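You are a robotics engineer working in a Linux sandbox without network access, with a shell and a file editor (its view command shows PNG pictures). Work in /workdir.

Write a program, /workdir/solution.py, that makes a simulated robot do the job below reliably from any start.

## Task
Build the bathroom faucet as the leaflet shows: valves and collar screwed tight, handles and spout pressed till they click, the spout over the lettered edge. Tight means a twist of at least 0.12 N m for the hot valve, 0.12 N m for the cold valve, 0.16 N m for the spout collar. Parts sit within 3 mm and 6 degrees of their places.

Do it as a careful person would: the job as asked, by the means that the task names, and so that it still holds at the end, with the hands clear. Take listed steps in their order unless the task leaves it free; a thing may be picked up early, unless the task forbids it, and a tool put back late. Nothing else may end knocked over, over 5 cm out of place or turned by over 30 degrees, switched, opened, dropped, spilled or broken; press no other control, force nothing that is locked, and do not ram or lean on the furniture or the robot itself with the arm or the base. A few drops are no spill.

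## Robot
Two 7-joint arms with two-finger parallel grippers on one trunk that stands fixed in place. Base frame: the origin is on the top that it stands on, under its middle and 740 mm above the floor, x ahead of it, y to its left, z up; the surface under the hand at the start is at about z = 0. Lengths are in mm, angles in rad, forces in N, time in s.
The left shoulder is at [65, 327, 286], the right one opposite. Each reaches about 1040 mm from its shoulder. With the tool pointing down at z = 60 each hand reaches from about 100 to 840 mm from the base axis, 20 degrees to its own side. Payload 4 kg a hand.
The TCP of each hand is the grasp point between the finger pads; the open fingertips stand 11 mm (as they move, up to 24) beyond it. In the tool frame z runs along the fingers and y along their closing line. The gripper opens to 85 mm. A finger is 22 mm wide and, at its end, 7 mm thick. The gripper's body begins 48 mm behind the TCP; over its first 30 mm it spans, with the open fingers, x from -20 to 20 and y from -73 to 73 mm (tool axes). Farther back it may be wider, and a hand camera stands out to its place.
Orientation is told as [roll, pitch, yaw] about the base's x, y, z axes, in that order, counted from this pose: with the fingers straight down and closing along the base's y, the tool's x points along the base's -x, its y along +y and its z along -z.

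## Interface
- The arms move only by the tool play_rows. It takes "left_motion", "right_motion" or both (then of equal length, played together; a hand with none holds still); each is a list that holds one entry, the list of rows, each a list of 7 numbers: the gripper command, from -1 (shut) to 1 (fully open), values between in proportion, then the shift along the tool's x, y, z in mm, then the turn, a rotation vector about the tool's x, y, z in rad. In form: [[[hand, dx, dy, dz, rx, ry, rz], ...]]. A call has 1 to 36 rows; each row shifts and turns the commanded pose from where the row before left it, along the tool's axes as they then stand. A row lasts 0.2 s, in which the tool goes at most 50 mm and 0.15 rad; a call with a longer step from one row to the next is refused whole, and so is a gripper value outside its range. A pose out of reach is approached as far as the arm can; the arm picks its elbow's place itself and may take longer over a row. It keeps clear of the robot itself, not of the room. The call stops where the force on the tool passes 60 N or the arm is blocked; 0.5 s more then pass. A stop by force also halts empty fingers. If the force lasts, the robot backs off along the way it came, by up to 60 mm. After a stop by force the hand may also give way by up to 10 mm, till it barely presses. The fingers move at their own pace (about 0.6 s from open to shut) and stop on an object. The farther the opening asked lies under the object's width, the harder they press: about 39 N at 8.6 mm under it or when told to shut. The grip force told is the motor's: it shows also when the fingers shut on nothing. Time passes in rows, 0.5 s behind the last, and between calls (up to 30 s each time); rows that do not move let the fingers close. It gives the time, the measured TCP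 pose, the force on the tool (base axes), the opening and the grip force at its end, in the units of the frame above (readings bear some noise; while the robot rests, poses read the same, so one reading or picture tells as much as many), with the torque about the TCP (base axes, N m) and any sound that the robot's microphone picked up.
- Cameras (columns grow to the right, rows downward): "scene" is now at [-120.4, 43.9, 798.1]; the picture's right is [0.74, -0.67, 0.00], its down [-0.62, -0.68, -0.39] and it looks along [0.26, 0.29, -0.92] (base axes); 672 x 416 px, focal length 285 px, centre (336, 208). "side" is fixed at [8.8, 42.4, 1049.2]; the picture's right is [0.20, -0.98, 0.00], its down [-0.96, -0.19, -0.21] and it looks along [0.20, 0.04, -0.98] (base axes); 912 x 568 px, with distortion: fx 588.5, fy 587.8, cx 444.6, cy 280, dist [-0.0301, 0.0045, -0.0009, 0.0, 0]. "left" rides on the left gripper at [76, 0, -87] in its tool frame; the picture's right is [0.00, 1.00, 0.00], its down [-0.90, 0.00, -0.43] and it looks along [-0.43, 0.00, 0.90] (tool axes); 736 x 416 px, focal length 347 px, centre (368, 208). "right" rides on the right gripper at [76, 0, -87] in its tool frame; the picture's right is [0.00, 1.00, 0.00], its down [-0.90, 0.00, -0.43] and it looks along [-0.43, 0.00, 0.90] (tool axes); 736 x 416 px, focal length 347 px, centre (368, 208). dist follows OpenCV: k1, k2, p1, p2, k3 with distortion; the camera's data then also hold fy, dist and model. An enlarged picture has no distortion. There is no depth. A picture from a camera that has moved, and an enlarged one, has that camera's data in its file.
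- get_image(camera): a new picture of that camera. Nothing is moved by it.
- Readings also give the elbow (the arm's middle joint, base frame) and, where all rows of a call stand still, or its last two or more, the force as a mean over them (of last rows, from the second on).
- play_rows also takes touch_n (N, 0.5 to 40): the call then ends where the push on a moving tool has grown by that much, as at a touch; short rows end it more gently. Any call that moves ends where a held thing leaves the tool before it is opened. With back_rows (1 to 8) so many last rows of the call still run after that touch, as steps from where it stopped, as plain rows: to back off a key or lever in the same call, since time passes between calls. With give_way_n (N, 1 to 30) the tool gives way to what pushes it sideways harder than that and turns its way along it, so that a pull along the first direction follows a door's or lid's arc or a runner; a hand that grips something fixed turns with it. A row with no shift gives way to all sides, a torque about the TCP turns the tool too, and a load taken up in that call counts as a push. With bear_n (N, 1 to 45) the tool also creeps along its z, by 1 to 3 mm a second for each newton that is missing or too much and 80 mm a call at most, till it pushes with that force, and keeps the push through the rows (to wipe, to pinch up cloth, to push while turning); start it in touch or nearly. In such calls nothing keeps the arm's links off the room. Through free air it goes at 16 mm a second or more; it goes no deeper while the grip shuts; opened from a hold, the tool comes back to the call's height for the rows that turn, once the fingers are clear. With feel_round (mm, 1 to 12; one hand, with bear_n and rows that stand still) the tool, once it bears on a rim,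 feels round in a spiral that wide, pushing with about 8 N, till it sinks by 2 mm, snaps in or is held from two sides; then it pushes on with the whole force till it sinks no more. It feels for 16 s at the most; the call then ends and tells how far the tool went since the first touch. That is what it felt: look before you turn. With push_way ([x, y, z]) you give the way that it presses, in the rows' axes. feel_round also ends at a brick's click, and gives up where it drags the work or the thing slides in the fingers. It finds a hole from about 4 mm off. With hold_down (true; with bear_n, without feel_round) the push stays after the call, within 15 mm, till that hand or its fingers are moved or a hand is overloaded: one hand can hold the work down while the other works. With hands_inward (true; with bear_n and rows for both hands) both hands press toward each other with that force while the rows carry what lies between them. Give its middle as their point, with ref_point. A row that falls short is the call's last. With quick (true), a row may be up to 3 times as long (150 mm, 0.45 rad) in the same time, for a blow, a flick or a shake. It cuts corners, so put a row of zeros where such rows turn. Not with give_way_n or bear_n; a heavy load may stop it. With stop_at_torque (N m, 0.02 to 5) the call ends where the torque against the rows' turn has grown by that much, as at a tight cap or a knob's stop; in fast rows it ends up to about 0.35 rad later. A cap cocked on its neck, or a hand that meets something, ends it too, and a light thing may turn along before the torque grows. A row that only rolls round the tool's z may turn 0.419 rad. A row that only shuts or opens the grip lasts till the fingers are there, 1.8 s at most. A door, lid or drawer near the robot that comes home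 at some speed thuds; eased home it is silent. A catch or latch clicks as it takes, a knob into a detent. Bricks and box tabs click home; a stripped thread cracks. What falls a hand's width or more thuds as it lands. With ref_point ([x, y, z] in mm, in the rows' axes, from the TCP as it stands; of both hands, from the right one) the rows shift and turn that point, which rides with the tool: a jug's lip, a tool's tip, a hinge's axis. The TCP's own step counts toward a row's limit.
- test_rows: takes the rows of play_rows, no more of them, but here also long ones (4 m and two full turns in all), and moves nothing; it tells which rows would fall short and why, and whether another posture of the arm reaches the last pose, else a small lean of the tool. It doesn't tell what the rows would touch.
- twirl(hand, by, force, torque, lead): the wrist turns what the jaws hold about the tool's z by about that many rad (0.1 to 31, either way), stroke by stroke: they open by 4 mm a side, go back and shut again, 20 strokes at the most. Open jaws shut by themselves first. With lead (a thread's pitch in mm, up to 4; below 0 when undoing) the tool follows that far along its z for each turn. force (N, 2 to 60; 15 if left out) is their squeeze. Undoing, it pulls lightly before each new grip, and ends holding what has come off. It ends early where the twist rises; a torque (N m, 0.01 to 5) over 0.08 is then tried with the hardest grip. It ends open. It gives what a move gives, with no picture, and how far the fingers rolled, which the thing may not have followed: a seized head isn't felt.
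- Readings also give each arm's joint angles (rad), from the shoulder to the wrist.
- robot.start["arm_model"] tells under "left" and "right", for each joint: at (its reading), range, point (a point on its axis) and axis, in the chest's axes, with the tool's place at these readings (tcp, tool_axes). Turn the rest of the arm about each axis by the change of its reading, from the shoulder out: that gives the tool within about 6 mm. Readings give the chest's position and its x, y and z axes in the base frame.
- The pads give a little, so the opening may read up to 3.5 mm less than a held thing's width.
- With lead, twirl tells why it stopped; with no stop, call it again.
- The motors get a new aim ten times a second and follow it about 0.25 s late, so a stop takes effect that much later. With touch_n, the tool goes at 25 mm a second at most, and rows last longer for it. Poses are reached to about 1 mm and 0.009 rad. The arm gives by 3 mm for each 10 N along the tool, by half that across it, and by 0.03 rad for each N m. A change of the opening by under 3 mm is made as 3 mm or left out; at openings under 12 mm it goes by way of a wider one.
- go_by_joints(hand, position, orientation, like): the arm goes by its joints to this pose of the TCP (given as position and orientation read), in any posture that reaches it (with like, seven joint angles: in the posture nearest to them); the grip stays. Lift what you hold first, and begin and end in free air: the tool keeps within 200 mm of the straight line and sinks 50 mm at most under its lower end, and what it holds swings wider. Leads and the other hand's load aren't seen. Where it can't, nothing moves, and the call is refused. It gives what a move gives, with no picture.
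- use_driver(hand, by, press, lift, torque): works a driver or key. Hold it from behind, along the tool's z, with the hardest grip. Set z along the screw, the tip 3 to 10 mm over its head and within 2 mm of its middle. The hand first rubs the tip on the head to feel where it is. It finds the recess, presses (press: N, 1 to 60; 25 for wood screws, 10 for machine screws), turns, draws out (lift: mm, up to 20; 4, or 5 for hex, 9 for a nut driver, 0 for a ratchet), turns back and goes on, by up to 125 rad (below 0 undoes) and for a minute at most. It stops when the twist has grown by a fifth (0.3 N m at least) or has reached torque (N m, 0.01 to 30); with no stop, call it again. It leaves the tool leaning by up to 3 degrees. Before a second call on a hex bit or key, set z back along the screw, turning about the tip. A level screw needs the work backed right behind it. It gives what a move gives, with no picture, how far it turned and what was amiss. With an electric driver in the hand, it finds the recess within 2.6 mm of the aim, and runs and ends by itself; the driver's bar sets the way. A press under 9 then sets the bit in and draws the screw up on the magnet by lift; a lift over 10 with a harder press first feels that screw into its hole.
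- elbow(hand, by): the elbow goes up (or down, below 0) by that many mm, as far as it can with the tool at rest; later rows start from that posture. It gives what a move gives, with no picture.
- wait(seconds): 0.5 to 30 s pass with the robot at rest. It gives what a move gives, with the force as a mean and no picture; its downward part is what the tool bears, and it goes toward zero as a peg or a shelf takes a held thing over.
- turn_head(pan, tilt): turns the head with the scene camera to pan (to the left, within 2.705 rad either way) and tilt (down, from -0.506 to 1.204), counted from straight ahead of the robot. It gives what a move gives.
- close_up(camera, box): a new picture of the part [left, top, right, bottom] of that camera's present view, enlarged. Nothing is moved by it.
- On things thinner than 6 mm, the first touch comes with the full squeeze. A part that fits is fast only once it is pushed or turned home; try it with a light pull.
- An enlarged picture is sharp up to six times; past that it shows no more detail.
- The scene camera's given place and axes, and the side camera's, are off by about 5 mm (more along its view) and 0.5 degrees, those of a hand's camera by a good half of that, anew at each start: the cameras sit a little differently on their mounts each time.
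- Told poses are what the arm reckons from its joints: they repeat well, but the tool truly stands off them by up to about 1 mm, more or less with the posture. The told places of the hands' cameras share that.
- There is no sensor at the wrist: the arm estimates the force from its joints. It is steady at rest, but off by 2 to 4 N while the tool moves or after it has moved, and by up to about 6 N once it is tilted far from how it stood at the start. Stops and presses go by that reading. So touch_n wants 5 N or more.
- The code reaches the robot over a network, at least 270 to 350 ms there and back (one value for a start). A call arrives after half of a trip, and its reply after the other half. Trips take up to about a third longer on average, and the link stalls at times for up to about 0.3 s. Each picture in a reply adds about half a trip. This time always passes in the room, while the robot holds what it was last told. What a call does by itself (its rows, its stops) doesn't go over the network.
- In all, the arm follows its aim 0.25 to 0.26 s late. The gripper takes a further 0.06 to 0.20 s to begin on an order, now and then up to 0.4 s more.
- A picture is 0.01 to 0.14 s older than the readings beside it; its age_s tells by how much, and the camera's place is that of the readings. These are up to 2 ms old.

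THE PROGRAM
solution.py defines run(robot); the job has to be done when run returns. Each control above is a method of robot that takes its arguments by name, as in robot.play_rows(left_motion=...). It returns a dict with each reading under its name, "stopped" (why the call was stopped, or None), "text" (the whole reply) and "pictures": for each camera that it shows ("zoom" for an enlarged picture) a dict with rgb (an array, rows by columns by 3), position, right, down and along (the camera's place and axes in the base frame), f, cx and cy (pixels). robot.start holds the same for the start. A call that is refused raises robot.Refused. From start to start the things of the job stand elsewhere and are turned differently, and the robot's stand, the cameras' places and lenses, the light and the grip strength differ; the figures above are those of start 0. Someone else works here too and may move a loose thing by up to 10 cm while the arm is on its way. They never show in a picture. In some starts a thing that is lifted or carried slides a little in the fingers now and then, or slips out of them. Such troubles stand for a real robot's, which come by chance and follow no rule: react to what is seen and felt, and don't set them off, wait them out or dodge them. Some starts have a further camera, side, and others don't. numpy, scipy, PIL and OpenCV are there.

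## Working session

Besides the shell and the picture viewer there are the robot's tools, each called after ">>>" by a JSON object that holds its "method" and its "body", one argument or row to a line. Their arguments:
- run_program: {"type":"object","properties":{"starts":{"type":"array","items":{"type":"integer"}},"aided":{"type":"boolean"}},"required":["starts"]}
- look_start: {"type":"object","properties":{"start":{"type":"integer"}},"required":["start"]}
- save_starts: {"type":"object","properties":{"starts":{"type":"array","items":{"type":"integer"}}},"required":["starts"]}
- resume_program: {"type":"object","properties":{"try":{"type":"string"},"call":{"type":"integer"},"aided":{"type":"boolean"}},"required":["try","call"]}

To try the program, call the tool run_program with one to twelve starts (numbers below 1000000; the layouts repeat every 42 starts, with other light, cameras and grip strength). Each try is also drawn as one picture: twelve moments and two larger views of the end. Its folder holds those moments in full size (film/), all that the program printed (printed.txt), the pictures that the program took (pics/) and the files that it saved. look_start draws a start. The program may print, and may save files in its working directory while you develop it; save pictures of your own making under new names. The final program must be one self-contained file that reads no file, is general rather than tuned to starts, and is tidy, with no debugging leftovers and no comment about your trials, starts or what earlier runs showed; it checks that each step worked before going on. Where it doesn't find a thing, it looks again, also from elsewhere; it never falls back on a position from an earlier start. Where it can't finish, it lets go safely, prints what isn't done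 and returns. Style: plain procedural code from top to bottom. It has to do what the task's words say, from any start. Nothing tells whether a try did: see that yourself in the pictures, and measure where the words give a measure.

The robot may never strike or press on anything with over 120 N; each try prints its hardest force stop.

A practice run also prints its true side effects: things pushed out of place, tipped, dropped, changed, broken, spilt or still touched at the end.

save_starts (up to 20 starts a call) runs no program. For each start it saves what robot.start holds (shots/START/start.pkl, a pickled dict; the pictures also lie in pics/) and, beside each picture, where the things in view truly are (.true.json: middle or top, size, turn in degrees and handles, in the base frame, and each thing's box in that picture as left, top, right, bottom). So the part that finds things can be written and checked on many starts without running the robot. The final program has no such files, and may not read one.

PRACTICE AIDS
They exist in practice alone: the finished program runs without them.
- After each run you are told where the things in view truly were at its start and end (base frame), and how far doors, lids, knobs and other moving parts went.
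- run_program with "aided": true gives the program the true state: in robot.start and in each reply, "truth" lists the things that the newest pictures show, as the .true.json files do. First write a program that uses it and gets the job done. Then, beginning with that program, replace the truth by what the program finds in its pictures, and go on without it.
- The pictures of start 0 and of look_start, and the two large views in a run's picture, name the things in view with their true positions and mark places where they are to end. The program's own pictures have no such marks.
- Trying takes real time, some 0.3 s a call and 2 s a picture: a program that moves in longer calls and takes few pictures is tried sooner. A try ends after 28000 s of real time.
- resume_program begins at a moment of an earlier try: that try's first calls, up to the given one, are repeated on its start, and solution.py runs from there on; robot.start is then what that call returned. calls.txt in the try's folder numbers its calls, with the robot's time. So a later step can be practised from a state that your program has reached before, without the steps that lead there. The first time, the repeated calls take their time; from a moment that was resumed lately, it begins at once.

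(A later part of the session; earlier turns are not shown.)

```bash
cd /workdir; cat src/00_head* src/10_geom* src/60_work*
```

```text
"""Build the bathroom faucet: valves, collar, covers, handles, plug rod, spout.

Lengths are in mm and angles in rad.  A pose is a 4 x 4 matrix in the base frame.  A part's frame
has its origin in the middle of its lower end and z along its axis.  The plate's frame lies on the
table under the middle port, with x away from the lettered edge and y toward HOT.
"""
import contextlib
import functools
import itertools
import math
import re
from types import SimpleNamespace

import cv2
import numpy as np
from scipy.spatial.transform import Rotation

HANDS = ("left", "right")
ROUND = ("hot valve", "cold valve", "collar", "first cover", "second cover", "hot handle", "cold handle", "rod")
PARTS = ROUND + ("spout",)
BLOCKS = ("spout block", "valve block")
X, Y, Z = np.eye(3)
TOOL_DOWN = np.diag([-1.0, 1.0, -1.0])
FULL_WIDTH = 85.2

# Solids of each kind of thing: (x, y, z from, z to, half length, half width, corner radius).
SOLIDS = {
    "valve": [(0, 0, 0, 12, 9.2, 9.2, 9.2), (0, 0, 12, 28, 11.9, 11.9, 11.9), (0, 0, 28, 52, 4, 4, 4)],
    "collar": [(0, 0, 0, 26.5, 19, 19, 19)],
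    "cover": [(0, 0, 0, 37.3, 20, 20, 20)],
    "handle": [(0, 0, 0, 26, 19, 19, 19)],
    "rod": [(0, 0, 0, 55, 2.5, 2.5, 2.5), (0, 0, 55, 73, 7.5, 7.5, 7.5)],
    "spout end": [(0, 0, 0, 29, 7.7, 7.7, 7.7), (0, 0, 29, 35.8, 12, 12, 12), (0, 0, 35.8, 104, 7.9, 7.9, 7.9)],
    "plate": [(0, 0, 0, 18, 65, 130, 0), (0, 0, 18, 38, 28, 103, 28), (38, 0, 18, 38, 15, 15, 0),
              (0, 75, 38, 52, 16, 16, 16), (0, -75, 38, 52, 16, 16, 16),
              (0, 0, 38, 60, 13.3, 13.3, 13.3), (38, 0, 38, 68, 6.5, 6.5, 6.5)],
    "valve block": [(0, 0, 0, 20, 30, 60, 0)],
    "spout block": [(0, 0, 0, 34, 45, 70, 0)],
    "leaflet": [(48, 0, 0, 297, 48, 210, 0)],
    "wall": [(500, 0, -700, 2000, 500, 3000, 0)],
}
SOLIDS["spout"] = SOLIDS["spout end"] + [(70, 0, 89, 105.7, 9.5, 9.5, 9.5)]
LABELS = [(-46, y, 18, 18.2, 10, 25, 0) for y in (75, -75)]
MIDDLES = {"collar": (0, 0, 13), "handle": (0, 0, 13), "rod": (0, 0, 55), "spout": (25, 0, 90)}
# What shows in pictures: rims (x, y, z, radius), round walls (colour, x, y, z from, z to, radius) and
# rings on flat faces (colour, x, y, z, radius, facing up or down).  "tint" is red for hot and blue for cold.
RIMS = {
    "valve": [(0, 0, 0, 8.5), (0, 0, 52, 3.6), (0, 0, 28, 4), (0, 0, 12, 9.2)],
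    "collar": [(0, 0, 26.5, 10), (0, 0, 26.5, 18.1), (0, 0, 25, 8.5), (0, 0, 25.5, 19), (0, 0, 0.5, 19), (0, 0, 0, 15)],
    "cover": [(0, 0, 37.3, 5), (0, 0, 37.3, 18.5), (0, 0, 35.7, 20), (0, 0, 0.5, 20), (0, 0, 0, 17)],
    "handle": [(0, 0, 26, 10), (0, 0, 25.8, 16), (0, 0, 22.8, 19), (0, 0, 0.5, 19), (0, 0, 0, 4.5)],
    "rod": [(0, 0, 73, 5.45), (0, 0, 70.8, 7.45), (0, 0, 56.7, 7.45), (0, 0, 0, 2)],
    "spout": [(0, 0, 35.8, 12), (0, 0, 29, 12), (0, 0, 2.2, 7.7), (70, 0, 105.7, 9.5), (70, 0, 89, 9.5)],
    "spout end": [(0, 0, z, r) for z, r in ((2.2, 7.7), (9.3, 7.8), (16.4, 7.8), (29, 12), (35.8, 12), (37.8, 10), (37.8, 7.9))],
    "plate": [(0, y, z, r) for y in (75, -75) for z, r in ((52, 10.45), (52, 15), (51, 9.45), (51, 16))]
    + [(0, 0, 60, 8.95), (0, 0, 60, 12.3), (0, 0, 59, 7.95), (0, 0, 59, 13.3), (38, 0, 68.1, 4.43), (38, 0, 68.1, 6.57)]
    + [(x, y, 19.7, 3.6) for x in (53, -53) for y in (118, -118)],
}
WALLS = {
    "valve": [("tint", 0, 0, 13, 27, 12.3), ("brass", 0, 0, 1, 12, 9.2), ("brass", 0, 0, 29, 51, 4)],
    "collar": [("black", 0, 0, 1, 25, 19)],
    "cover": [("grey", 0, 0, 1, 35, 20)],
    "handle": [("tint", 0, 0, 1, 22, 19)],
    "rod": [("grey", 0, 0, 57, 70.5, 7.45), ("grey", 0, 0, 1, 56, 2.55)],
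    "spout": [("grey", 0, 0, 40, 103.7, 7.9), ("grey", 70, 0, 89, 105, 9.5), ("brass", 0, 0, 1, 28, 7.7)],
    "spout end": [("brass", 0, 0, 1, 28, 7.7), ("grey", 0, 0, 40, 62, 7.9)],
}
FACES = {
    "valve": [("tint", 0, 0, 28, 8, 1), ("brass", 0, 0, 52, 1, 1)],
    "collar": [("black", 0, 0, 26.5, 14, 1), ("black", 0, 0, 0, 17, -1)],
    "cover": [("grey", 0, 0, 37.3, 9, 1), ("grey", 0, 0, 37.3, 15, 1), ("grey", 0, 0, 0, 18.5, -1)],
    "handle": [("tint", 0, 0, 26, 13.5, 1), ("grey", 0, 0, 26, 5, 1), ("tint", 0, 0, 0, 12, -1), ("tint", 0, 0, 0, 8, -1)],
    "rod": [("grey", 0, 0, 73, 2.5, 1)],
    "plate": [("brass", 0, 0, 60, 10.5, 1), ("brass", 0, 75, 52, 12.7, 1), ("brass", 0, -75, 52, 12.7, 1),
              ("red", -46, 75, 18, 8, 1), ("blue", -46, -75, 18, 8, 1)]
    + [("grey", x, y, 18, 6, 1) for x, y in ((-48, 0), (-35, 116), (-35, -116), (52, 95), (52, -95))],
    "valve block": [("wood", 0, y, 20, 24, 1) for y in (-30, 30)],
    "spout block": [("wood", x, y, 34, 12, 1) for x in (-27, 27) for y in (-52, 0, 52)],
    "leaflet": [("grey", 0.505 * z, y, z, 1, 1) for z in (12, 130, 250) for y in (0, -195, -100, 100, 195)]
    + [("table", -30, y, 0, 10, 1) for y in (-170, -60, 60, 170)],
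}
for block in BLOCKS:
    FACES[block] += [("table", x * (SOLIDS[block][0][4] + 28), y * (SOLIDS[block][0][5] + 28), 0, 6, 1)
                     for x, y in ((1, 0), (-1, 0), (0, 1), (0, -1))]
HUES = {"red": (2, 15), "blue": (215, 20), "brass": (42, 22), "wood": (31, 14)}
# How finely each kind of thing is looked for (mm), and in how many headings.
GRAINS = {"valve": (3, 24), "collar": (3, 16), "cover": (3, 16), "handle": (3, 16), "rod": (2.5, 48), "spout": (4, 48),
          "plate": (7, 72), "valve block": (5, 36), "spout block": (5, 48), "leaflet": (12, 90)}
# Heights at which a fallen part may lie: the table, the plate or the valve block, the deck or the spout block.
LEVELS = (0, 19, 36)
LEAFLET_LEAN, HEX_CORNER, BEND_MIDDLE, BEND_RADIUS, BLOCK_HOLE = 0.468, 13.4, (35, 0, 103.7), 35, (0, 37, 5)
MAST_FOOT = [(0, 0, 0, 45, 50, 50, 50), (0, 0, 45, 125, 40, 35, 20), (-15, 0, 92, 125, 85, 28, 10)]
HEAD = [(-60, 0, 680, 900, 150, 150, 140)]

# Where a part is gripped: height on its axis, width there, lowest height for a fingertip, how far the
# tool may be off its axis when it is fitted, and whether it can be stood on the table.
GRIPS = {kind: SimpleNamespace(height=h, width=w, lowest=low, slant=slant, stands=stands)
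         for kind, h, w, low, slant, stands in [
             ("valve", 20, 26.5, 7, 1.25, False), ("collar", 16, 38, 6, 0.3, True), ("cover", 24, 40, 14, 0.55, True),
             ("handle", 16, 38, 6, 0.55, True), ("rod", 66, 15, 56, 1.0, False), ("spout", 92, 16, 80, 1.0, False),
             ("lying spout", 78, 16, 50, 1.0, False)]}
# Where a part goes in the plate's frame: x, y, and the height of its lower end where it enters, where it
# comes to rest by itself, and where it is home.
SEATS = {name: SimpleNamespace(x=x, y=y, entry=entry, rest=rest, home=home) for name, x, y, entry, rest, home in [
    ("hot valve", 0, 75, 52, 46, 40), ("cold valve", 0, -75, 52, 46, 40), ("collar", 0, 0, 60, 46, 38),
    ("first cover", 0, 75, 92, 38, 38), ("second cover", 0, -75, 92, 38, 38), ("hot handle", 0, 75, 92, 78, 77),
    ("cold handle", 0, -75, 92, 78, 77), ("rod", 38, 0, 68, 38, 38), ("spout", 0, 0, 64, 37.6, 36.3)]}
PITCHES, TWIST = {"valve": 1.5, "collar": 2.0}, 0.35
# The robot keeps these balls of the hand off its own mast and feet, whatever the opening.
GUARD = np.array([(0, 48, 4, 9), (0, -48, 4, 9), (0, 60, -40, 21), (0, -60, -40, 21), (0, 45, -70, 30),
                  (0, -45, -70, 30), (80, 0, -99, 23), (0, 0, -120, 56), (0, 0, -190, 56)], float)
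TURNS = np.arange(24) * math.pi / 12
LEANS = (0, 0.79, -0.79, 0.26, -0.26, 0.52, -0.52, 0.66, -0.66, 0.92, -0.92)
HOVER, JAW_ROOM, SURE = 60.0, 11.0, 0.4
PARKED = np.array([0, -0.35, 0, 0.9, 0, 1.3, 1.57])

MOUNT = np.array([[0, -0.90283, -0.43001, 76.3], [1, 0, 0, 0], [0, -0.43001, 0.90283, -86.8], [0, 0, 0, 1]])

S = SimpleNamespace()


class Trouble(Exception):
    """A step did not work out."""


# ---------------------------------------------------------------- geometry

def unit(v):
    v = np.asarray(v, float)
    return v / np.maximum(np.linalg.norm(v, axis=-1, keepdims=True), 1e-9)


def rot(vector):
    return cv2.Rodrigues(np.asarray(vector, float))[0]


def rotvec(matrix):
    return Rotation.from_matrix(matrix).as_rotvec()


def frame(at=(0, 0, 0), axes=None):
    pose = np.eye(4)
    pose[:3, 3] = at
    if axes is not None:
        pose[:3, :3] = axes
    return pose


def flat(x, y, yaw=0.0, z=0.0):
    return frame((x, y, z), rot(Z * yaw))


def inverse(pose):
    return frame(-pose[:3, :3].T @ pose[:3, 3], pose[:3, :3].T)


def apply(pose, points):
    return np.asarray(points, float) @ pose[:3, :3].T + pose[:3, 3]


def moved(pose, shift):
    return frame(shift) @ pose


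def turned(pose, vector, about):
    """The pose turned by a rotation vector about a point, both in the base frame."""
    return frame(about) @ frame(axes=rot(vector)) @ frame(-np.asarray(about, float)) @ pose


def heading(vector):
    return math.atan2(vector[1], vector[0])


def wrap(angle):
    return (angle + math.pi) % (2 * math.pi) - math.pi


def angle_between(a, b):
    return math.acos(float(np.clip(unit(a) @ unit(b), -1, 1)))


def turn_onto(a, b):
    """The shortest rotation vector that takes direction a to direction b."""
    return unit(np.cross(a, b)) * angle_between(a, b)


def gap(a, b):
    """Distance and angle between two poses."""
    return np.linalg.norm(a[:3, 3] - b[:3, 3]), np.linalg.norm(rotvec(a[:3, :3].T @ b[:3, :3]))


def placed(pose, solids):
    return [(pose @ frame((x, y, (z0 + z1) / 2)), (hx, hy, (z1 - z0) / 2, r))
            for x, y, z0, z1, hx, hy, r in solids]


def rod_between(a, b, radius):
    axes = rot(turn_onto(Z, b - a + [1e-6, 0, 0]))
    return frame((a + b) / 2, axes), (radius, radius, np.linalg.norm(b - a) / 2, radius)


def distance(solids, points):
    """Signed distance from each point to the nearest solid."""
    flat_points = np.asarray(points, float).reshape(-1, 3)
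    best = np.full(len(flat_points), 100.0)
    for pose, (hx, hy, hz, r) in solids:
        offset = flat_points - pose[:3, 3]
        near = np.flatnonzero((np.abs(offset) < np.abs(pose[:3, :3]) @ (hx, hy, hz) + 100).all(1))
        q = np.abs(offset[near] @ pose[:3, :3]) - (hx - r, hy - r, hz)
        side = np.hypot(*np.maximum(q[:, :2], 0).T) + np.minimum(q[:, :2].max(1), 0) - r
        d = np.hypot(np.maximum(side, 0), np.maximum(q[:, 2], 0)) + np.minimum(np.maximum(side, q[:, 2]), 0)
        best[near] = np.minimum(best[near], d)
    return best.reshape(np.shape(points)[:-1])


def kind_of(name):
    return name if name in SOLIDS else name.split()[-1]


def middle_of(name, pose):
    return pose[..., :3, 3] + pose[..., :3, :3] @ MIDDLES.get(kind_of(name), (0, 0, 20))


def solids_of(name, pose):
    if name == "leaflet":
        pose = pose @ frame(axes=rot(Y * LEAFLET_LEAN))
    bend = [apply(pose, BEND_MIDDLE + BEND_RADIUS * (X * math.cos(a) + Z * math.sin(a)))
            for a in np.linspace(0, math.pi, 8) if name == "spout"]
    return placed(pose, SOLIDS[kind_of(name)]) + [rod_between(a, b, 7.3) for a, b in zip(bend, bend[1:])]


def things_about(skip=()):
    return [s for name, pose in S.things.items() if name not in skip for s in solids_of(name, pose)]


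# ---------------------------------------------------------------- handling the parts

def withdraw(hand, by=HOVER):
    glide(hand, backed(S.aim[hand], by))


def lose(name, where):
    """Note that a part has left the jaws or its place, and may lie anyhow."""
    S.things.pop(name, None)
    S.held, S.last_seen[name] = None, where
    S.toppled.add(name)


def check_load():
    """Make sure that the part is still between the jaws."""
    held = S.held
    if opening(held.hand) < held.grip.width - 7:
        lose(held.name, tool_pose(held.hand)[:3, 3])
        raise Trouble(f"the {held.name} has slipped out")


def come_down(hand, goal, touch=10):
    """Bring the tool gently to a pose along its own axis; tells whether it got there."""
    glide(hand, backed(goal, 32))
    glide(hand, goal, touch_n=touch)
    return gap(tool_pose(hand), goal)[0] < 4


def go_over(name, way, width):
    """Bring a hand over a loose part and look at it again; tells whether it lies about as it did."""
    planned, hand = S.things[name], way.hand
    spare = tool_clearance(way.above[None], hand_balls(width), surroundings(hand, name))[0]
    set_opening(hand, width + np.clip(spare, 0, 15))
    go(way)
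    return (look_closer(hand, name) and angle_between(S.things[name][:3, 2], planned[:3, 2]) < 0.3
            and np.linalg.norm(middle_of(name, S.things[name]) - middle_of(name, planned)) < 25)


def take(name, way):
    """Go over the part, look again, grip it and lift it; tells whether it lay as the pick was planned."""
    pick, hand = way.pick, way.pick.hand
    if not go_over(name, pick, pick.grip.width + JAW_ROOM):
        return False
    pose = S.things[name]
    closing = max((c for group in closings(name, pose) for c in group), key=lambda c: c @ pick.at[:3, 1])
    grasp = grasp_of(name, pose, closing, pick.lean)
    say("  seen", ps(pose), "off", np.array(gap(grasp, pick.at)))  # DEBUG
    if gap(grasp, pick.at)[1] > 0.3 or not best_posture(
            hand, [backed(grasp), grasp], hand_balls(pick.grip.width + JAW_ROOM - 2), surroundings(hand, name)):
        return False
    set_opening(hand, pick.grip.width + JAW_ROOM)
    glide(hand, backed(grasp))
    if come_down(hand, grasp):
        set_opening(hand, 0)
        if -5 < opening(hand) - pick.grip.width < 2.5:
            across = inverse(tool_pose(hand)) @ pose
            across = moved(across, -Y * apply(across, (0, 0, pick.grip.height))[1])
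            S.held = SimpleNamespace(hand=hand, name=name, grip=pick.grip, in_tool=in_grasp(name, across, np.eye(4)),
                                     rests=way.rests)
            del S.things[name]
            glide(hand, moved(S.aim[hand], Z * lift_for(name)))
            check_load()
            return True
        set_opening(hand, pick.grip.width + JAW_ROOM)
    withdraw(hand)
    if name in S.toppled:
        S.ghosts.append(middle_of(name, pose))
    lose(name, middle_of(name, pose))
    raise Trouble(f"the jaws missed the {name}")


def let_go():
    """Open the jaws a little and draw the hand back."""
    held, S.held = S.held, None
    S.things[held.name] = tool_pose(held.hand) @ held.in_tool
    S.last_seen[held.name] = middle_of(held.name, S.things[held.name])
    set_opening(held.hand, held.grip.width + JAW_ROOM)
    withdraw(held.hand)


def lower(tool, margin, beyond):
    """Lower the held part from a little above this tool pose till it touches; gives how high it stayed."""
    hand = S.held.hand
    glide(hand, moved(tool, Z * margin))
    check_load()
    glide(hand, moved(tool, -Z * beyond), touch_n=6)
    check_load()
    return tool_pose(hand)[2, 3] - tool[2, 3]


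def put_aside(choices):
    """Put the held part down on the table, at the first of the rests that the arm can get to."""
    held = S.held
    for poses in choices:
        place = set_down(held.name, held, poses, 45)
        if place:
            go(place)
            lower(place.at, 15, 3)
            S.toppled.add(held.name)
            return let_go()
    raise Trouble(f"there is no place to put the {held.name} down")


def insert(name):
    """Bring the held part into its place till it rests, and let go; tells whether it went in."""
    held, heights = S.held, SEATS[name]
    hand, depth, place = held.hand, heights.entry - heights.rest, None
    for attempt in range(5):
        poses, rise = seat_poses(name)
        place = place or set_down(name, held, poses, rise)
        if not place:
            return False
        go(place)
        check_load()
        sight_load()
        sight_plate(hand, name)
        tool = min(np.array(seat_poses(name)[0]) @ inverse(held.in_tool), key=lambda pose: gap(pose, place.at)[1])
        if gap(tool, place.at)[1] > 0.12:
            place = None
            continue
        glide(hand, moved(tool, Z * rise))
        high = lower(tool, depth + 5, 8)
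        say("  lowered", round(high, 1), force(hand))  # DEBUG
        if high > min(depth / 2, 6) and attempt and abs(high - depth) < 4:
            play(hand, [[-1, 0, 0, 0, 0, 0, 0]] * 2, bear_n=8, feel_round=4, push_way=(-S.aim[hand][2, :3]).tolist())
            check_load()
            say("  felt", extra(S.now))  # DEBUG
            high = lower(moved(S.aim[hand], Z * (tool[2, 3] - S.aim[hand][2, 3])), S.aim[hand][2, 3] - tool[2, 3] + 1, 8)
        if -6 < high <= min(depth / 2, 6):
            let_go()
            return True
        glide(hand, moved(S.aim[hand], Z * (rise - high)))
        check_load()
    return False


def drag(name):
    """Slide a part that the jaws can't get at toward free table, with the shut fingertips on its top."""
    def top():
        points = apply(S.things[name], (0, 0, grip_on(name, S.things[name]).height)) + np.outer(np.arange(40), Z)
        return points[distance(solids_of(name, S.things[name]), points) <= 0][-1]

    point = top()
    for shift, lean in itertools.product(drag_shifts(name, S.things[name])[:6], (0, 0.3, 0.6)):
        axes = [rot(Z * a) @ TOOL_DOWN @ rot(Y * s * lean) for a in TURNS[::2] for s in {1, -1 if lean else 1}]
        tools = [frame(point - fingertip(0) * each[:, 2], each) for each in axes]
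        way = either_hand(name, [[backed(tool), tool, moved(tool, shift)] for tool in tools], hand_balls(2))
        if way:
            break
    else:
        raise Trouble(f"no hand can get at the {name}")
    hand = way.hand
    say("  drag", hand, shift, lean)  # DEBUG
    if not go_over(name, way, 45):
        return
    at = moved(way.at, top() - point)
    set_opening(hand, 0)
    glide(hand, backed(at), backed(at, 14))
    glide(hand, backed(at, -6), touch_n=6)
    glide(hand, moved(tool_pose(hand), shift - 2 * Z), step=5, touch_n=20)
    withdraw(hand)
    S.things[name] = moved(S.things[name], 0.7 * shift)
    set_opening(hand, 50)
    look_closer(hand, name)


def fetch(name):
    """One go at taking the part, so that it can go to its place or else to a better rest."""
    pose = locate(name)
    if in_place(name):
        return
    way = straight_way(name, pose) or way_by_rest(name, pose)
    say(name, ps(pose), way and (way.pick.hand, way.pick.lean, not way.rests))  # DEBUG
    if way:
        take(name, way)
    else:
        drag(name)


def deliver(name):
    """Bring the held part to its place; where that can't be done, put it down to take it anew."""
    held = S.held
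    check_load()
    if not held.rests and insert(name):
        sight_seat(held.hand, name)
    else:
        put_aside(itertools.chain(held.rests, rests(name)))


def stand_over(name, paths, width):
    """Bring a hand over the part in its place; gives the hand and its path, laid on the plate as seen from there."""
    before = S.things["plate"]
    way = either_hand(name, paths, hand_balls(width))
    if not way:
        return None
    set_opening(way.hand, width)
    go(way)
    sight_plate(way.hand, name)
    way.path = S.things["plate"] @ inverse(before) @ way.path
    return way


def screw(name):
    """Turn a valve or the collar in, stroke by stroke, till the twist is there twice running."""
    heights, grip, pitch = SEATS[name], GRIPS[kind_of(name)], PITCHES[kind_of(name)]
    home = seat(name, heights.home + 4)
    tools = [grasp_of(name, home, rot(Z * a) @ home[:3, 1], 0) for a in TURNS]
    for steps in (8, 4, 2) if kind_of(name) == "valve" else (8, 6, 4, 2):
        paths = [[backed(tool, 50)] + [tool @ flat(0, 0, a) for a in TURNS[:steps + 1]] for tool in tools]
        way = stand_over(name, paths, grip.width + 17)
        if way:
            break
    else:
        raise Trouble(f"no hand can turn the {name}")
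    hand, bottom, stops = way.hand, way.path[1], 0
    rise = np.clip(S.things[name][2, 3] - heights.home, 0, heights.rest - heights.home + 1)
    say("screw", hand, steps, rise)  # DEBUG
    if not come_down(hand, backed(bottom, rise)):
        withdraw(hand, 45)
        raise Trouble(f"the jaws can't get round the {name}")
    for _ in range(int(45 / TURNS[steps])):
        rise = tool_pose(hand)[2, 3] - bottom[2, 3]
        reply = call("twirl", hand=hand, by=float(TURNS[steps]), force=15, torque=TWIST, lead=pitch if rise > 0 else 0.01)
        S.aim[hand], S.grip[hand] = tool_pose(hand), 2 * opening(hand) / FULL_WIDTH - 1
        say("   ", round(rise, 1), opening(hand), force(hand), reply.get("fingers rolled"), extra(reply), quiet=True)  # DEBUG
        stops = stops + 1 if "twist" in reply["text"] else 0
        tight = stops > (1 if abs(reply.get("fingers rolled", 0)) < 0.3 else 3)
        if tight or "hold nothing" in reply["text"]:
            break
        roll = rotvec(S.aim[hand][:3, :3].T @ bottom[:3, :3])[2]
        rows = [[S.grip[hand], 0, 0, 0, 0, 0, roll / 6]] * 6
        change = inverse(S.aim[hand] @ flat(0, 0, roll)) @ backed(bottom, max(S.aim[hand][2, 3] - bottom[2, 3], -1))
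        play(hand, rows + [[S.grip[hand], *change[:3, 3].tolist(), *rotvec(change[:3, :3]).tolist()]])
    withdraw(hand, 50)
    found = sight_seat(hand, name)
    say("  stops", stops, _)  # DEBUG
    return tight and found is not None and abs(found[2, 3] - heights.home) < 2.2


def press(hand):
    """Bear down ever harder till a click is heard."""
    before, still = S.clicks, [[-1, 0, 0, 0, 0, 0, 0]] * 8
    for push in (14, 24, 34, 45):
        if S.clicks == before:
            play(hand, still, bear_n=push, give_way_n=2)
            say("    press", push, force(hand), S.now[hand + "_position"], extra(S.now))  # DEBUG
    for _ in range(3):
        if S.clicks == before:
            play(hand, [[-1, 0, 0, 1.2, 0, 0, 0]] + still[:2])
            say("    more", force(hand), S.now[hand + "_position"], extra(S.now))  # DEBUG


def press_handle(name):
    """Press a handle home with the shut fingertips."""
    top = seat(name, SEATS[name].home + SOLIDS["handle"][0][3] + fingertip(0))
    tools = [top @ frame(axes=rot(Z * a) @ TOOL_DOWN) for a in TURNS]
    way = stand_over(name, [[backed(tool, 20), tool] for tool in tools], 0)
    if not way:
        raise Trouble(f"no hand can press the {name}")
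    glide(way.hand, backed(way.path[1], 10))
    glide(way.hand, way.path[1], touch_n=6)
    press(way.hand)
    withdraw(way.hand, 30)
    set_opening(way.hand, 60)
    sight_seat(way.hand, name)


def press_spout(clicked):
    """Take the spout from above, turn it over the lettered edge and press it home."""
    goal = seat("spout", SEATS["spout"].rest)
    askew = wrap(heading(S.things["spout"][:3, 0]) - heading(goal[:3, 0]))
    tools = [backed(grasp_of("spout", goal, s * goal[:3, 1], 0), 16) for s in (1, -1)]
    paths = [[backed(tool @ flat(0, 0, -askew), 55), tool @ flat(0, 0, -askew), tool] for tool in tools]
    way = stand_over("spout", paths, GRIPS["spout"].width + JAW_ROOM + 8)
    if not way:
        raise Trouble("no hand can press the spout")
    hand = way.hand
    if come_down(hand, way.path[1]):
        set_opening(hand, 0)
        glide(hand, way.path[2], turn=0.05)
        if not clicked:
            press(hand)
        glide(hand, backed(tool_pose(hand), 1))
        set_opening(hand, GRIPS["spout"].width + JAW_ROOM + 8)
    glide(hand, way.path[0] @ flat(0, 0, askew))
    return sight_seat(hand, "spout")


def fasten(name, clicks):
    """Finish a part that rests in its place; tells whether it is done.  `clicks` had been heard before it came."""
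    kind = kind_of(name)
    if kind in PITCHES:
        return screw(name)
    if kind == "handle" and S.clicks == clicks:
        press_handle(name)
    if kind == "spout":
        found = press_spout(S.clicks > clicks)
        if found is None or abs(wrap(heading(-found[:3, 0]))) > 0.06:
            return False
    return in_place(name) and (kind in ("cover", "rod") or S.clicks > clicks)


def in_place(name):
    """Whether the part was last seen standing in its place."""
    if name not in S.things:
        return False
    found, heights = inverse(S.things["plate"]) @ S.things[name], SEATS[name]
    return (math.hypot(found[0, 3] - heights.x, found[1, 3] - heights.y) < 5 and found[2, 2] > 0.98
            and heights.home - 3 < found[2, 3] < heights.rest + 4)


def install(name):
    """Bring a part to its place and fasten it, going on from whatever happens to it on the way."""
    clicks = S.clicks
    for attempt in range(30):
        S.chance = np.clip(0.25 * (attempt - 2), 0, 2)
        try:
            if not S.held and not in_place(name):
                fetch(name)
            if S.held:
                clicks = S.clicks
                deliver(name)
            if in_place(name) and fasten(name, clicks):
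                return
        except (Trouble, S.robot.Refused) as trouble:
            print(f"{name}: {trouble}")
            say("TROUBLE", name, trouble)  # DEBUG
    raise Trouble(f"the {name} could not be fitted")


def clear_hands():
    """Put down what is still held and take the arms away."""
    if S.held:
        with contextlib.suppress(Trouble, S.robot.Refused):
            put_aside(rests(S.held.name))
    if S.held:
        tool = S.aim[S.held.hand]
        glide(S.held.hand, moved(tool, -Z * tool[2, 3]), touch_n=6)
        let_go()
    for hand in HANDS if "wall" in S.things else ():
        with contextlib.suppress(Trouble, S.robot.Refused):
            park(hand)


def run(robot):
    begin(robot)
    try:
        survey()
        say("survey", missing(), S.table.ravel())  # DEBUG
        for name in PARTS:
            install(name)
            S.done.append(name)
        print("The faucet is built.")
    except (Trouble, robot.Refused) as trouble:
        print(f"Stopped: {trouble}. Not done: {', '.join(name for name in PARTS if name not in S.done)}.")
    clear_hands()
```

```bash
cd /workdir; cat src/20_arm* src/30_motion*
```

```text
# ---------------------------------------------------------------- the arms: kinematics and clearance

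def arm_model(hand):
    """Joint axes and tool of one arm with all joints at zero, in the base frame."""
    told = S.robot.start["arm_model"][hand]
    pose = frame(S.robot.start["chest position"], np.array(S.robot.start["chest axes"]).T)
    points, axes = [], []
    for at, point, axis in zip(told["at"], told["point"], told["axis"]):
        points.append(apply(pose, point))
        axes.append(pose[:3, :3] @ unit(axis))
        pose = pose @ turned(np.eye(4), -at * unit(axis), point)
    points, axes = np.array(points), np.array(axes)
    tool = pose @ frame(told["tcp"], np.array(told["tool_axes"]).T)
    tool[:3, :3] = Rotation.from_matrix(tool[:3, :3]).as_matrix()
    limits = np.array(told["range"]) + np.outer([0.12, 0.1, 0.12, 0.04, 0.12, 0.06, 0.1], [1, -1])
    limits[[3, 5], 0] = 0.18
    return SimpleNamespace(points=points, axes=axes, tool=tool, limits=limits, signs=np.sign(axes.sum(1)),
                           shoulder=np.r_[points[0, :2], points[1, 2]], upper=points[3, 2] - points[1, 2],
                           fore=points[5, 2] - points[3, 2], wrist=tool[2, 3] - points[5, 2])


def forward(hand, q):
    """Tool poses, joint places and joint axes for rows of joint angles."""
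    arm = S.arms[hand]
    q = np.atleast_2d(q)
    pose = np.tile(np.eye(4), (len(q), 1, 1))
    points, axes = [], []
    for point, axis, angle in zip(arm.points, arm.axes, q.T):
        points.append(pose[:, :3, :3] @ point + pose[:, :3, 3])
        axes.append(pose[:, :3, :3] @ axis)
        step = np.tile(np.eye(4), (len(q), 1, 1))
        step[:, :3, :3] = Rotation.from_rotvec(np.outer(angle, axis)).as_matrix()
        step[:, :3, 3] = point - step[:, :3, :3] @ point
        pose = pose @ step
    return pose @ arm.tool, np.stack(points, 1), np.stack(axes, 1)


def polish(hand, q, poses, rounds=3):
    """Newton steps that bring rows of joint angles to their poses; also tells which got there."""
    for last in [False] * rounds + [True]:
        tool, points, axes = forward(hand, q)
        miss = np.c_[(poses[:, :3, 3] - tool[:, :3, 3]) / 300,
                     rotvec(poses[:, :3, :3] @ tool[:, :3, :3].transpose(0, 2, 1))]
        if last:
            limits = S.arms[hand].limits
            return q, (np.abs(miss).max(1) < 0.004) & ((q > limits[:, 0]) & (q < limits[:, 1])).all(1)
        jac = np.concatenate([np.cross(axes, tool[:, None, :3, 3] - points) / 300, axes], 2)
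        pull = np.linalg.solve(jac.transpose(0, 2, 1) @ jac + 1e-4 * np.eye(6), miss[..., None])
        q = q + np.clip((jac @ pull)[..., 0], -0.4, 0.4)


def zyz(matrices, sign):
    b = sign * np.arccos(np.clip(matrices[:, 2, 2], -1, 1))
    a = np.arctan2(sign * matrices[:, 1, 2], sign * matrices[:, 0, 2])
    c = np.arctan2(sign * matrices[:, 2, 1], -sign * matrices[:, 2, 0])
    return np.c_[a, b, c]


def in_reach(hand, poses):
    """A quick test by the distance from shoulder to wrist."""
    arm = S.arms[hand]
    span = np.linalg.norm(poses[..., :3, 3] - arm.wrist * poses[..., :3, 2] - arm.shoulder, axis=-1)
    most, least = np.sqrt(arm.upper ** 2 + arm.fore ** 2 + 2 * arm.upper * arm.fore * np.cos(arm.limits[3]))
    return (span > least) & (span < most)


def postures(hand, pose):
    """Joint angles that put the tool at the pose, with the elbow up or swung a little aside."""
    arm = S.arms[hand]
    if not in_reach(hand, pose):
        return np.zeros((0, 7))
    reach = pose[:3, 3] - arm.wrist * pose[:3, 2] - arm.shoulder
    span, along = np.linalg.norm(reach), unit(reach)
    lift = math.acos((arm.upper ** 2 + span ** 2 - arm.fore ** 2) / (2 * arm.upper * span))
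    up = unit(Z - along * along[2])
    swing = np.array([0.01, -0.3, 0.3, -0.6, 0.6, -0.9, 0.9])[:, None]
    upper = math.cos(lift) * along + math.sin(lift) * (np.cos(swing) * up + np.sin(swing) * np.cross(along, up))
    fore = unit(reach - arm.upper * upper)
    hinge = unit(np.cross(upper, fore))
    upper_axes = np.stack([np.cross(hinge, upper), hinge, upper], 2)
    fore_axes = np.stack([np.cross(hinge, fore), hinge, fore], 2)
    bend = np.arccos((upper * fore).sum(1))
    wrist = fore_axes.transpose(0, 2, 1) @ pose[:3, :3] @ arm.tool[:3, :3].T
    q = np.vstack([np.c_[zyz(upper_axes, s), bend, zyz(wrist, 1)] for s in (1, -1)])
    q, ok = polish(hand, q * arm.signs, np.tile(pose, (len(q), 1, 1)))
    return q[ok]


def fingertip(width):
    """How far the fingertips stand beyond the TCP at this opening."""
    return math.sqrt(57 ** 2 - (width / 2 - 5.2) ** 2) - 32.4


def hand_balls(width):
    """Balls (x, y, z, radius) in the tool frame that cover the hand, a safety margin included."""
    a, tip = width / 2, fingertip(width)
    finger = [(x, a + 3.7, tip - back, 4.4) for x in (-7.3, 0, 7.3) for back in (3.7, 10, 17, 25, 33)]
    finger += [(x, a + y, tip - 0.3, 0.5) for x in (-10.7, 10.7) for y in (0.5, 7)]
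    for x in (-10, 10):
        finger += [(x, a + 18, tip - 49, 14), (x, a + 4, tip - 50, 11), (0.6 * x, a / 2 + 39, -55, 14),
                   (0.6 * x, 60, tip - 98, 15), (x, a / 2 + 14, -52, 12)]
    body = [(0, y, -68, 24) for y in (-24, 0, 24)]
    body += [(0, 0, z, 46) for z in (-105, -135, -165, -195, -230)] + [(0, 0, -270, 58), (0, 0, -310, 62)]
    body += [(-42, 0, -100, 29), (80, 0, -99, 25), (50, 0, -115, 16)] + [(58, y, -152, 24) for y in (-28, 0, 28)]
    return np.array(finger + [(x, -y, z, r) for x, y, z, r in finger] + body)


def load_balls(name, in_tool):
    """Balls in the tool frame that cover a held part."""
    return np.array([(*apply(pose, (0, 0, z)), 1.1 * r) for pose, (_, _, half, r) in solids_of(name, in_tool)
                     for z in np.linspace(-1, 1, int(2 * half / max(r, 6)) + 2) * max(half - 0.6 * r, 0)])


def arm_solids(hand, posture):
    tool, points, _ = forward(hand, posture)
    chain = [S.arms[hand].shoulder, points[0, 3], points[0, 5], apply(tool[0], (0, 0, -160))]
    return [rod_between(a, b, 52) for a, b in zip(chain, chain[1:])] + placed(tool[0], [(15, 0, -170, 25, 82, 75, 40)])


def trunk_solids():
    solids = placed(np.eye(4), MAST_FOOT) + [rod_between(np.array([0, 0, 110]), np.array([-150, 0, 690]), 30)]
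    for arm in S.arms.values():
        x, y, z = arm.shoulder
        solids += placed(np.eye(4), [(x, y, 0, z, 47, 47, 47), (x, y, z - 70, z + 50, 62, 62, 62)])
    return solids


def other(hand):
    return HANDS[hand == "left"]


def robot_about(hand, posture=None):
    """Trunk, head and the whole other arm, as it stands or in the given posture."""
    posture = joints(other(hand)) if posture is None else posture
    return trunk_solids() + placed(np.eye(4), HEAD) + arm_solids(other(hand), posture)


def tool_clearance(poses, balls, solids):
    """The least gap between the balls and the solids or the table, for each tool pose."""
    at, guard = (poses[:, None, :3, 3] + b[:, :3] @ poses[:, :3, :3].transpose(0, 2, 1) for b in (balls, GUARD))
    return np.minimum((np.minimum(distance(solids, at), at[..., 2]) - balls[:, 3]).min(1),
                      (distance(S.posts, guard) - GUARD[:, 3]).min(1))


def arm_clearance(hand, q, balls, solids):
    """The same for rows of joint angles, in two columns: for the links and for the hand."""
    tool, points, _ = forward(hand, q)
    shoulder, elbow, wrist = S.arms[hand].shoulder, points[:, 3], points[:, 5]
    links = [shoulder + t * (elbow - shoulder) for t in np.linspace(0.42, 1, 5)]
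    links += [elbow + t * (wrist - elbow) for t in np.linspace(0.2, 1, 5)]
    links = np.stack(links, 1)
    free = (np.minimum(distance(solids, links), links[..., 2]) - 66).min(1)
    at = tool[:, None, :3, 3] + balls[:, :3] @ tool[:, :3, :3].transpose(0, 2, 1) - shoulder
    upper = unit(elbow - shoulder)[:, None]
    t = np.clip((at * upper).sum(2, keepdims=True), 0, S.arms[hand].upper)
    own = (np.linalg.norm(at - t * upper, axis=2) - balls[:, 3] - 52).min(1)
    return np.c_[free, np.minimum(own, tool_clearance(tool, balls, solids))]


def between(a, b, step=25.0, turn=0.2):
    """Poses along the straight way from a to b, without a."""
    far, angle = gap(a, b)
    n = max(1, math.ceil(far / step), math.ceil(angle / turn))
    vector = rotvec(a[:3, :3].T @ b[:3, :3])
    return [frame(a[:3, 3] + t * (b[:3, 3] - a[:3, 3]), a[:3, :3] @ rot(t * vector)) for t in np.arange(1, n + 1) / n]


def best_posture(hand, poses, balls, solids):
    """The best posture at the first pose from which the tool can follow the others, with its cost."""
    q = start = postures(hand, poses[0])
    if not len(q):
        return None
    arm = S.arms[hand]
    free, slack = arm_clearance(hand, q, balls, solids).min(1), np.full(len(q), 0.4)
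    for pose in [p for a, b in zip(poses, poses[1:]) for p in between(a, b, 25, 0.3)]:
        q, ok = polish(hand, q, np.tile(pose, (len(q), 1, 1)))
        free = np.where(ok, np.minimum(free, arm_clearance(hand, q, balls, solids).min(1)), -1)
        slack = np.minimum(slack, np.minimum(q - arm.limits[:, 0], arm.limits[:, 1] - q).min(1))
    if free.max() < 0:
        return None
    height = forward(hand, start)[1][:, 3, 2]
    cost = (0.15 * np.abs(start - joints(hand)).max(1) + 0.1 * np.abs(start[:, [2, 4]]).sum(1) + 2 * (0.4 - slack)
            + (height.max() - height) / 300 + 1 / (1 + np.maximum(free, 0)) + 100 * (free < 0))
    return start[cost.argmin()], cost.min()


def joint_line(a, b, step=0.03):
    return np.linspace(a, b, max(2, math.ceil(np.abs(b - a).max() / step) + 1))


def raised(hand, q, shift):
    """The posture reached by shifting the tool, as a list that is empty if there is none."""
    pose = forward(hand, q)[0][0]
    for at in between(pose, moved(pose, shift)):
        (q,), ok = polish(hand, q[None], at[None], 2)
    return [q] if ok[0] else []


def grow(hand, start, goal, clear):
    """Grow trees of free postures from start and goal till they meet; gives the way between them, or None."""
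    trees, low, high = ([[start]], [[goal]]), *S.arms[hand].limits.T

    def reach_out(tree, target, most):
        way = min(tree, key=lambda way: np.linalg.norm((way[-1] - target) * (3, 3, 2, 2, 1, 1, 0.5)))
        q = joint_line(way[-1], target)[:most]
        count = np.r_[clear(q), False].argmin()
        tree += [way + [q[k]] for k in range(count - 1, 2, -12)]
        return way + [q[max(count - 1, 0)]], count == len(q)

    for attempt in range(500):
        mine, theirs = trees[attempt % 2], trees[1 - attempt % 2]
        base = mine[S.random.integers(len(mine))][-1]
        targets = raised(hand, base, 50 * (S.random.normal(size=3) + Z)) * (attempt % 6 < 2)
        wander = (PARKED if attempt % 6 < 4 else base) + S.random.uniform(-1, 1, 7) * (1.6, 0.9, 1, 0.9, 1, 0.9, 2.5)
        out, _ = reach_out(mine, (targets or [np.clip(wander, low, high)])[0], 35)
        back, met = reach_out(theirs, out[-1], None)
        if met:
            return (out + back[-2::-1])[::-1 if attempt % 2 else 1]
    return None


def route(hand, goal, balls, solids):
    """Postures that lead clear of everything from the present one to the goal."""
    start = joints(hand)
    room, ends = arm_clearance(hand, np.array([start, goal]), balls, solids), forward(hand, [start, goal])[0][:, :3, 3]

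    def clear(q):
        away = np.linalg.norm(forward(hand, q)[0][:, None, :3, 3] - ends, axis=2)
        need = (room - 1.5 + care * away[..., None]).min(1)
        return (arm_clearance(hand, q, balls, solids) > np.minimum(need, (0, 7 + 45 * care))).all(1)

    def passable(way):
        return all(clear(joint_line(a, b)).all() for a, b in zip(way, way[1:]))

    middles = [[]]
    for rise in (40, 90, 160, 240):
        first, middle, last = (raised(hand, q, Z * rise) for q in (start, (start + goal) / 2, goal))
        middles += [middle, first, last, first + last]
    for care in (0.15, 0.06, 0.02):
        ways = ([start, *middle, goal] for middle in middles)
        way = next(filter(passable, ways), None) or grow(hand, start, goal, clear)
        if way:
            short = [start]
            while len(way) > 1:
                way = way[next(k for k in range(len(way) - 1, 0, -1) if k == 1 or passable([way[0], way[k]])):]
                short.append(way[0])
            return short[1:]
    note("route", hand=hand, goal=goal, balls=balls, solids=solids)  # DEBUG
    raise Trouble(f"no free way for the {hand} arm")


# ---------------------------------------------------------------- moving

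def call(control, **arguments):
    reply = getattr(S.robot, control)(**arguments)
    if "left_position" in reply:
        S.now = reply
    S.clicks += len(re.findall("heard:.*(?:snap|click)", reply["text"]))
    return reply


def joints(hand):
    return np.array(S.now[hand + "_joint angles"], float)


def opening(hand):
    return S.now[hand + "_gripper_width"]


def force(hand):
    return np.array(S.now[hand + "_force"], float)


def tool_pose(hand):
    return frame(S.now[hand + "_position"],
                 Rotation.from_euler("xyz", S.now[hand + "_orientation"]).as_matrix() @ TOOL_DOWN)


def rows_through(hand, poses, step=45.0, turn=0.13):
    rows, at = [], S.aim[hand]
    for goal in poses:
        for pose in between(at, goal, step, turn):
            change = inverse(at) @ pose
            rows.append([S.grip[hand], *change[:3, 3].tolist(), *rotvec(change[:3, :3]).tolist()])
            at = pose
    return rows


def play(hand, rows, **options):
    """Play rows and keep track of the commanded pose; returns the last reply."""
    for first in range(0, len(rows), 36):
        reply = call("play_rows", **{hand + "_motion": [rows[first:first + 36]]}, **options)
        for row in rows[first:first + 36]:
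            S.aim[hand] = S.aim[hand] @ frame(row[1:4], rot(row[4:]))
        far, angle = gap(S.aim[hand], tool_pose(hand))
        if reply["stopped"] or "bear_n" in options or far > 6 or angle > 0.06:
            S.aim[hand] = tool_pose(hand)
        if reply["stopped"]:
            break
    return reply


def glide(hand, *poses, step=45.0, turn=0.13, **options):
    """Move the tool straight through the poses."""
    return play(hand, rows_through(hand, poses, step, turn), **options)


def set_opening(hand, width):
    S.grip[hand] = float(np.clip(2 * width / FULL_WIDTH - 1, -1, 1))
    return play(hand, [[S.grip[hand], 0, 0, 0, 0, 0, 0]])


def present_balls(hand):
    balls = hand_balls(opening(hand))
    if S.held and S.held.hand == hand:
        balls = np.vstack([balls, load_balls(S.held.name, S.held.in_tool)])
    return balls


def travel(hand, goal):
    """Go by the joints, round everything known, to a posture."""
    for posture in route(hand, goal, present_balls(hand), things_about() + robot_about(hand) + S.fences):
        hop(hand, posture)


def hop(hand, posture, splits=3):
    start = joints(hand)
    if np.abs(posture - start).max() < 0.004:
        return
    way = forward(hand, joint_line(start, posture, 0.1))[0]
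    tcp = way[:, :3, 3]
    bulge = np.linalg.norm(tcp - np.linspace(tcp[0], tcp[-1], len(tcp)), axis=1).max()
    if not splits or (bulge < 130 and tcp[:, 2].min() > min(tcp[0, 2], tcp[-1, 2]) - 35):
        try:
            reply = call("go_by_joints", hand=hand, position=tcp[-1].tolist(), like=posture.tolist(),
                         orientation=Rotation.from_matrix(way[-1, :3, :3] @ TOOL_DOWN).as_euler("xyz").tolist())
        except S.robot.Refused as refusal:
            if not splits:
                raise Trouble(f"the {hand} arm can't go there: {refusal}")
        else:
            S.aim[hand] = tool_pose(hand) if reply["stopped"] else way[-1]
            if reply["stopped"]:
                raise Trouble(f"the {hand} arm was stopped: {reply['stopped']}")
            if np.abs(joints(hand) - posture).max() > 0.2:
                say("  POSTURE from", start, "like", posture, "got", joints(hand), splits)  # DEBUG
                raise Trouble(f"the {hand} arm took another posture")
            return
    hop(hand, (start + posture) / 2, splits - 1)
    hop(hand, posture, splits - 1)


def park(hand):
    """Hold the arm up and back, out of the other's way and out of the head camera's view."""
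    if not parked(hand):
        travel(hand, np.r_[PARKED[:6], math.copysign(PARKED[6], joints(hand)[6])])


def parked(hand):
    return np.abs(joints(hand) - PARKED)[:6].max() < 0.1


def go(stance):
    """Make room for the arm and bring it to the first pose of a planned way."""
    park(other(stance.hand))
    travel(stance.hand, stance.posture)


def begin(robot):
    S.robot, S.now, S.held, S.clicks, S.chance = robot, robot.start, None, 0, 0
    S.things, S.last_seen, S.plates, S.toppled, S.done = {}, {}, {}, set(), []
    S.head_error, S.ghosts, S.fences = np.eye(4), [], []
    S.random = np.random.default_rng(0)
    S.arms = {hand: arm_model(hand) for hand in HANDS}
    S.posts = placed(np.eye(4), [(0, 0, -50, 720, 33, 33, 33)]
                     + [(*arm.shoulder[:2], -50, 290, 54, 54, 54) for arm in S.arms.values()])
    S.offsets = {hand: [] for hand in HANDS}
    S.mount = {hand: MOUNT for hand in HANDS}
    S.aim = {hand: tool_pose(hand) for hand in HANDS}
    S.grip = {hand: 1.0 for hand in HANDS}
```

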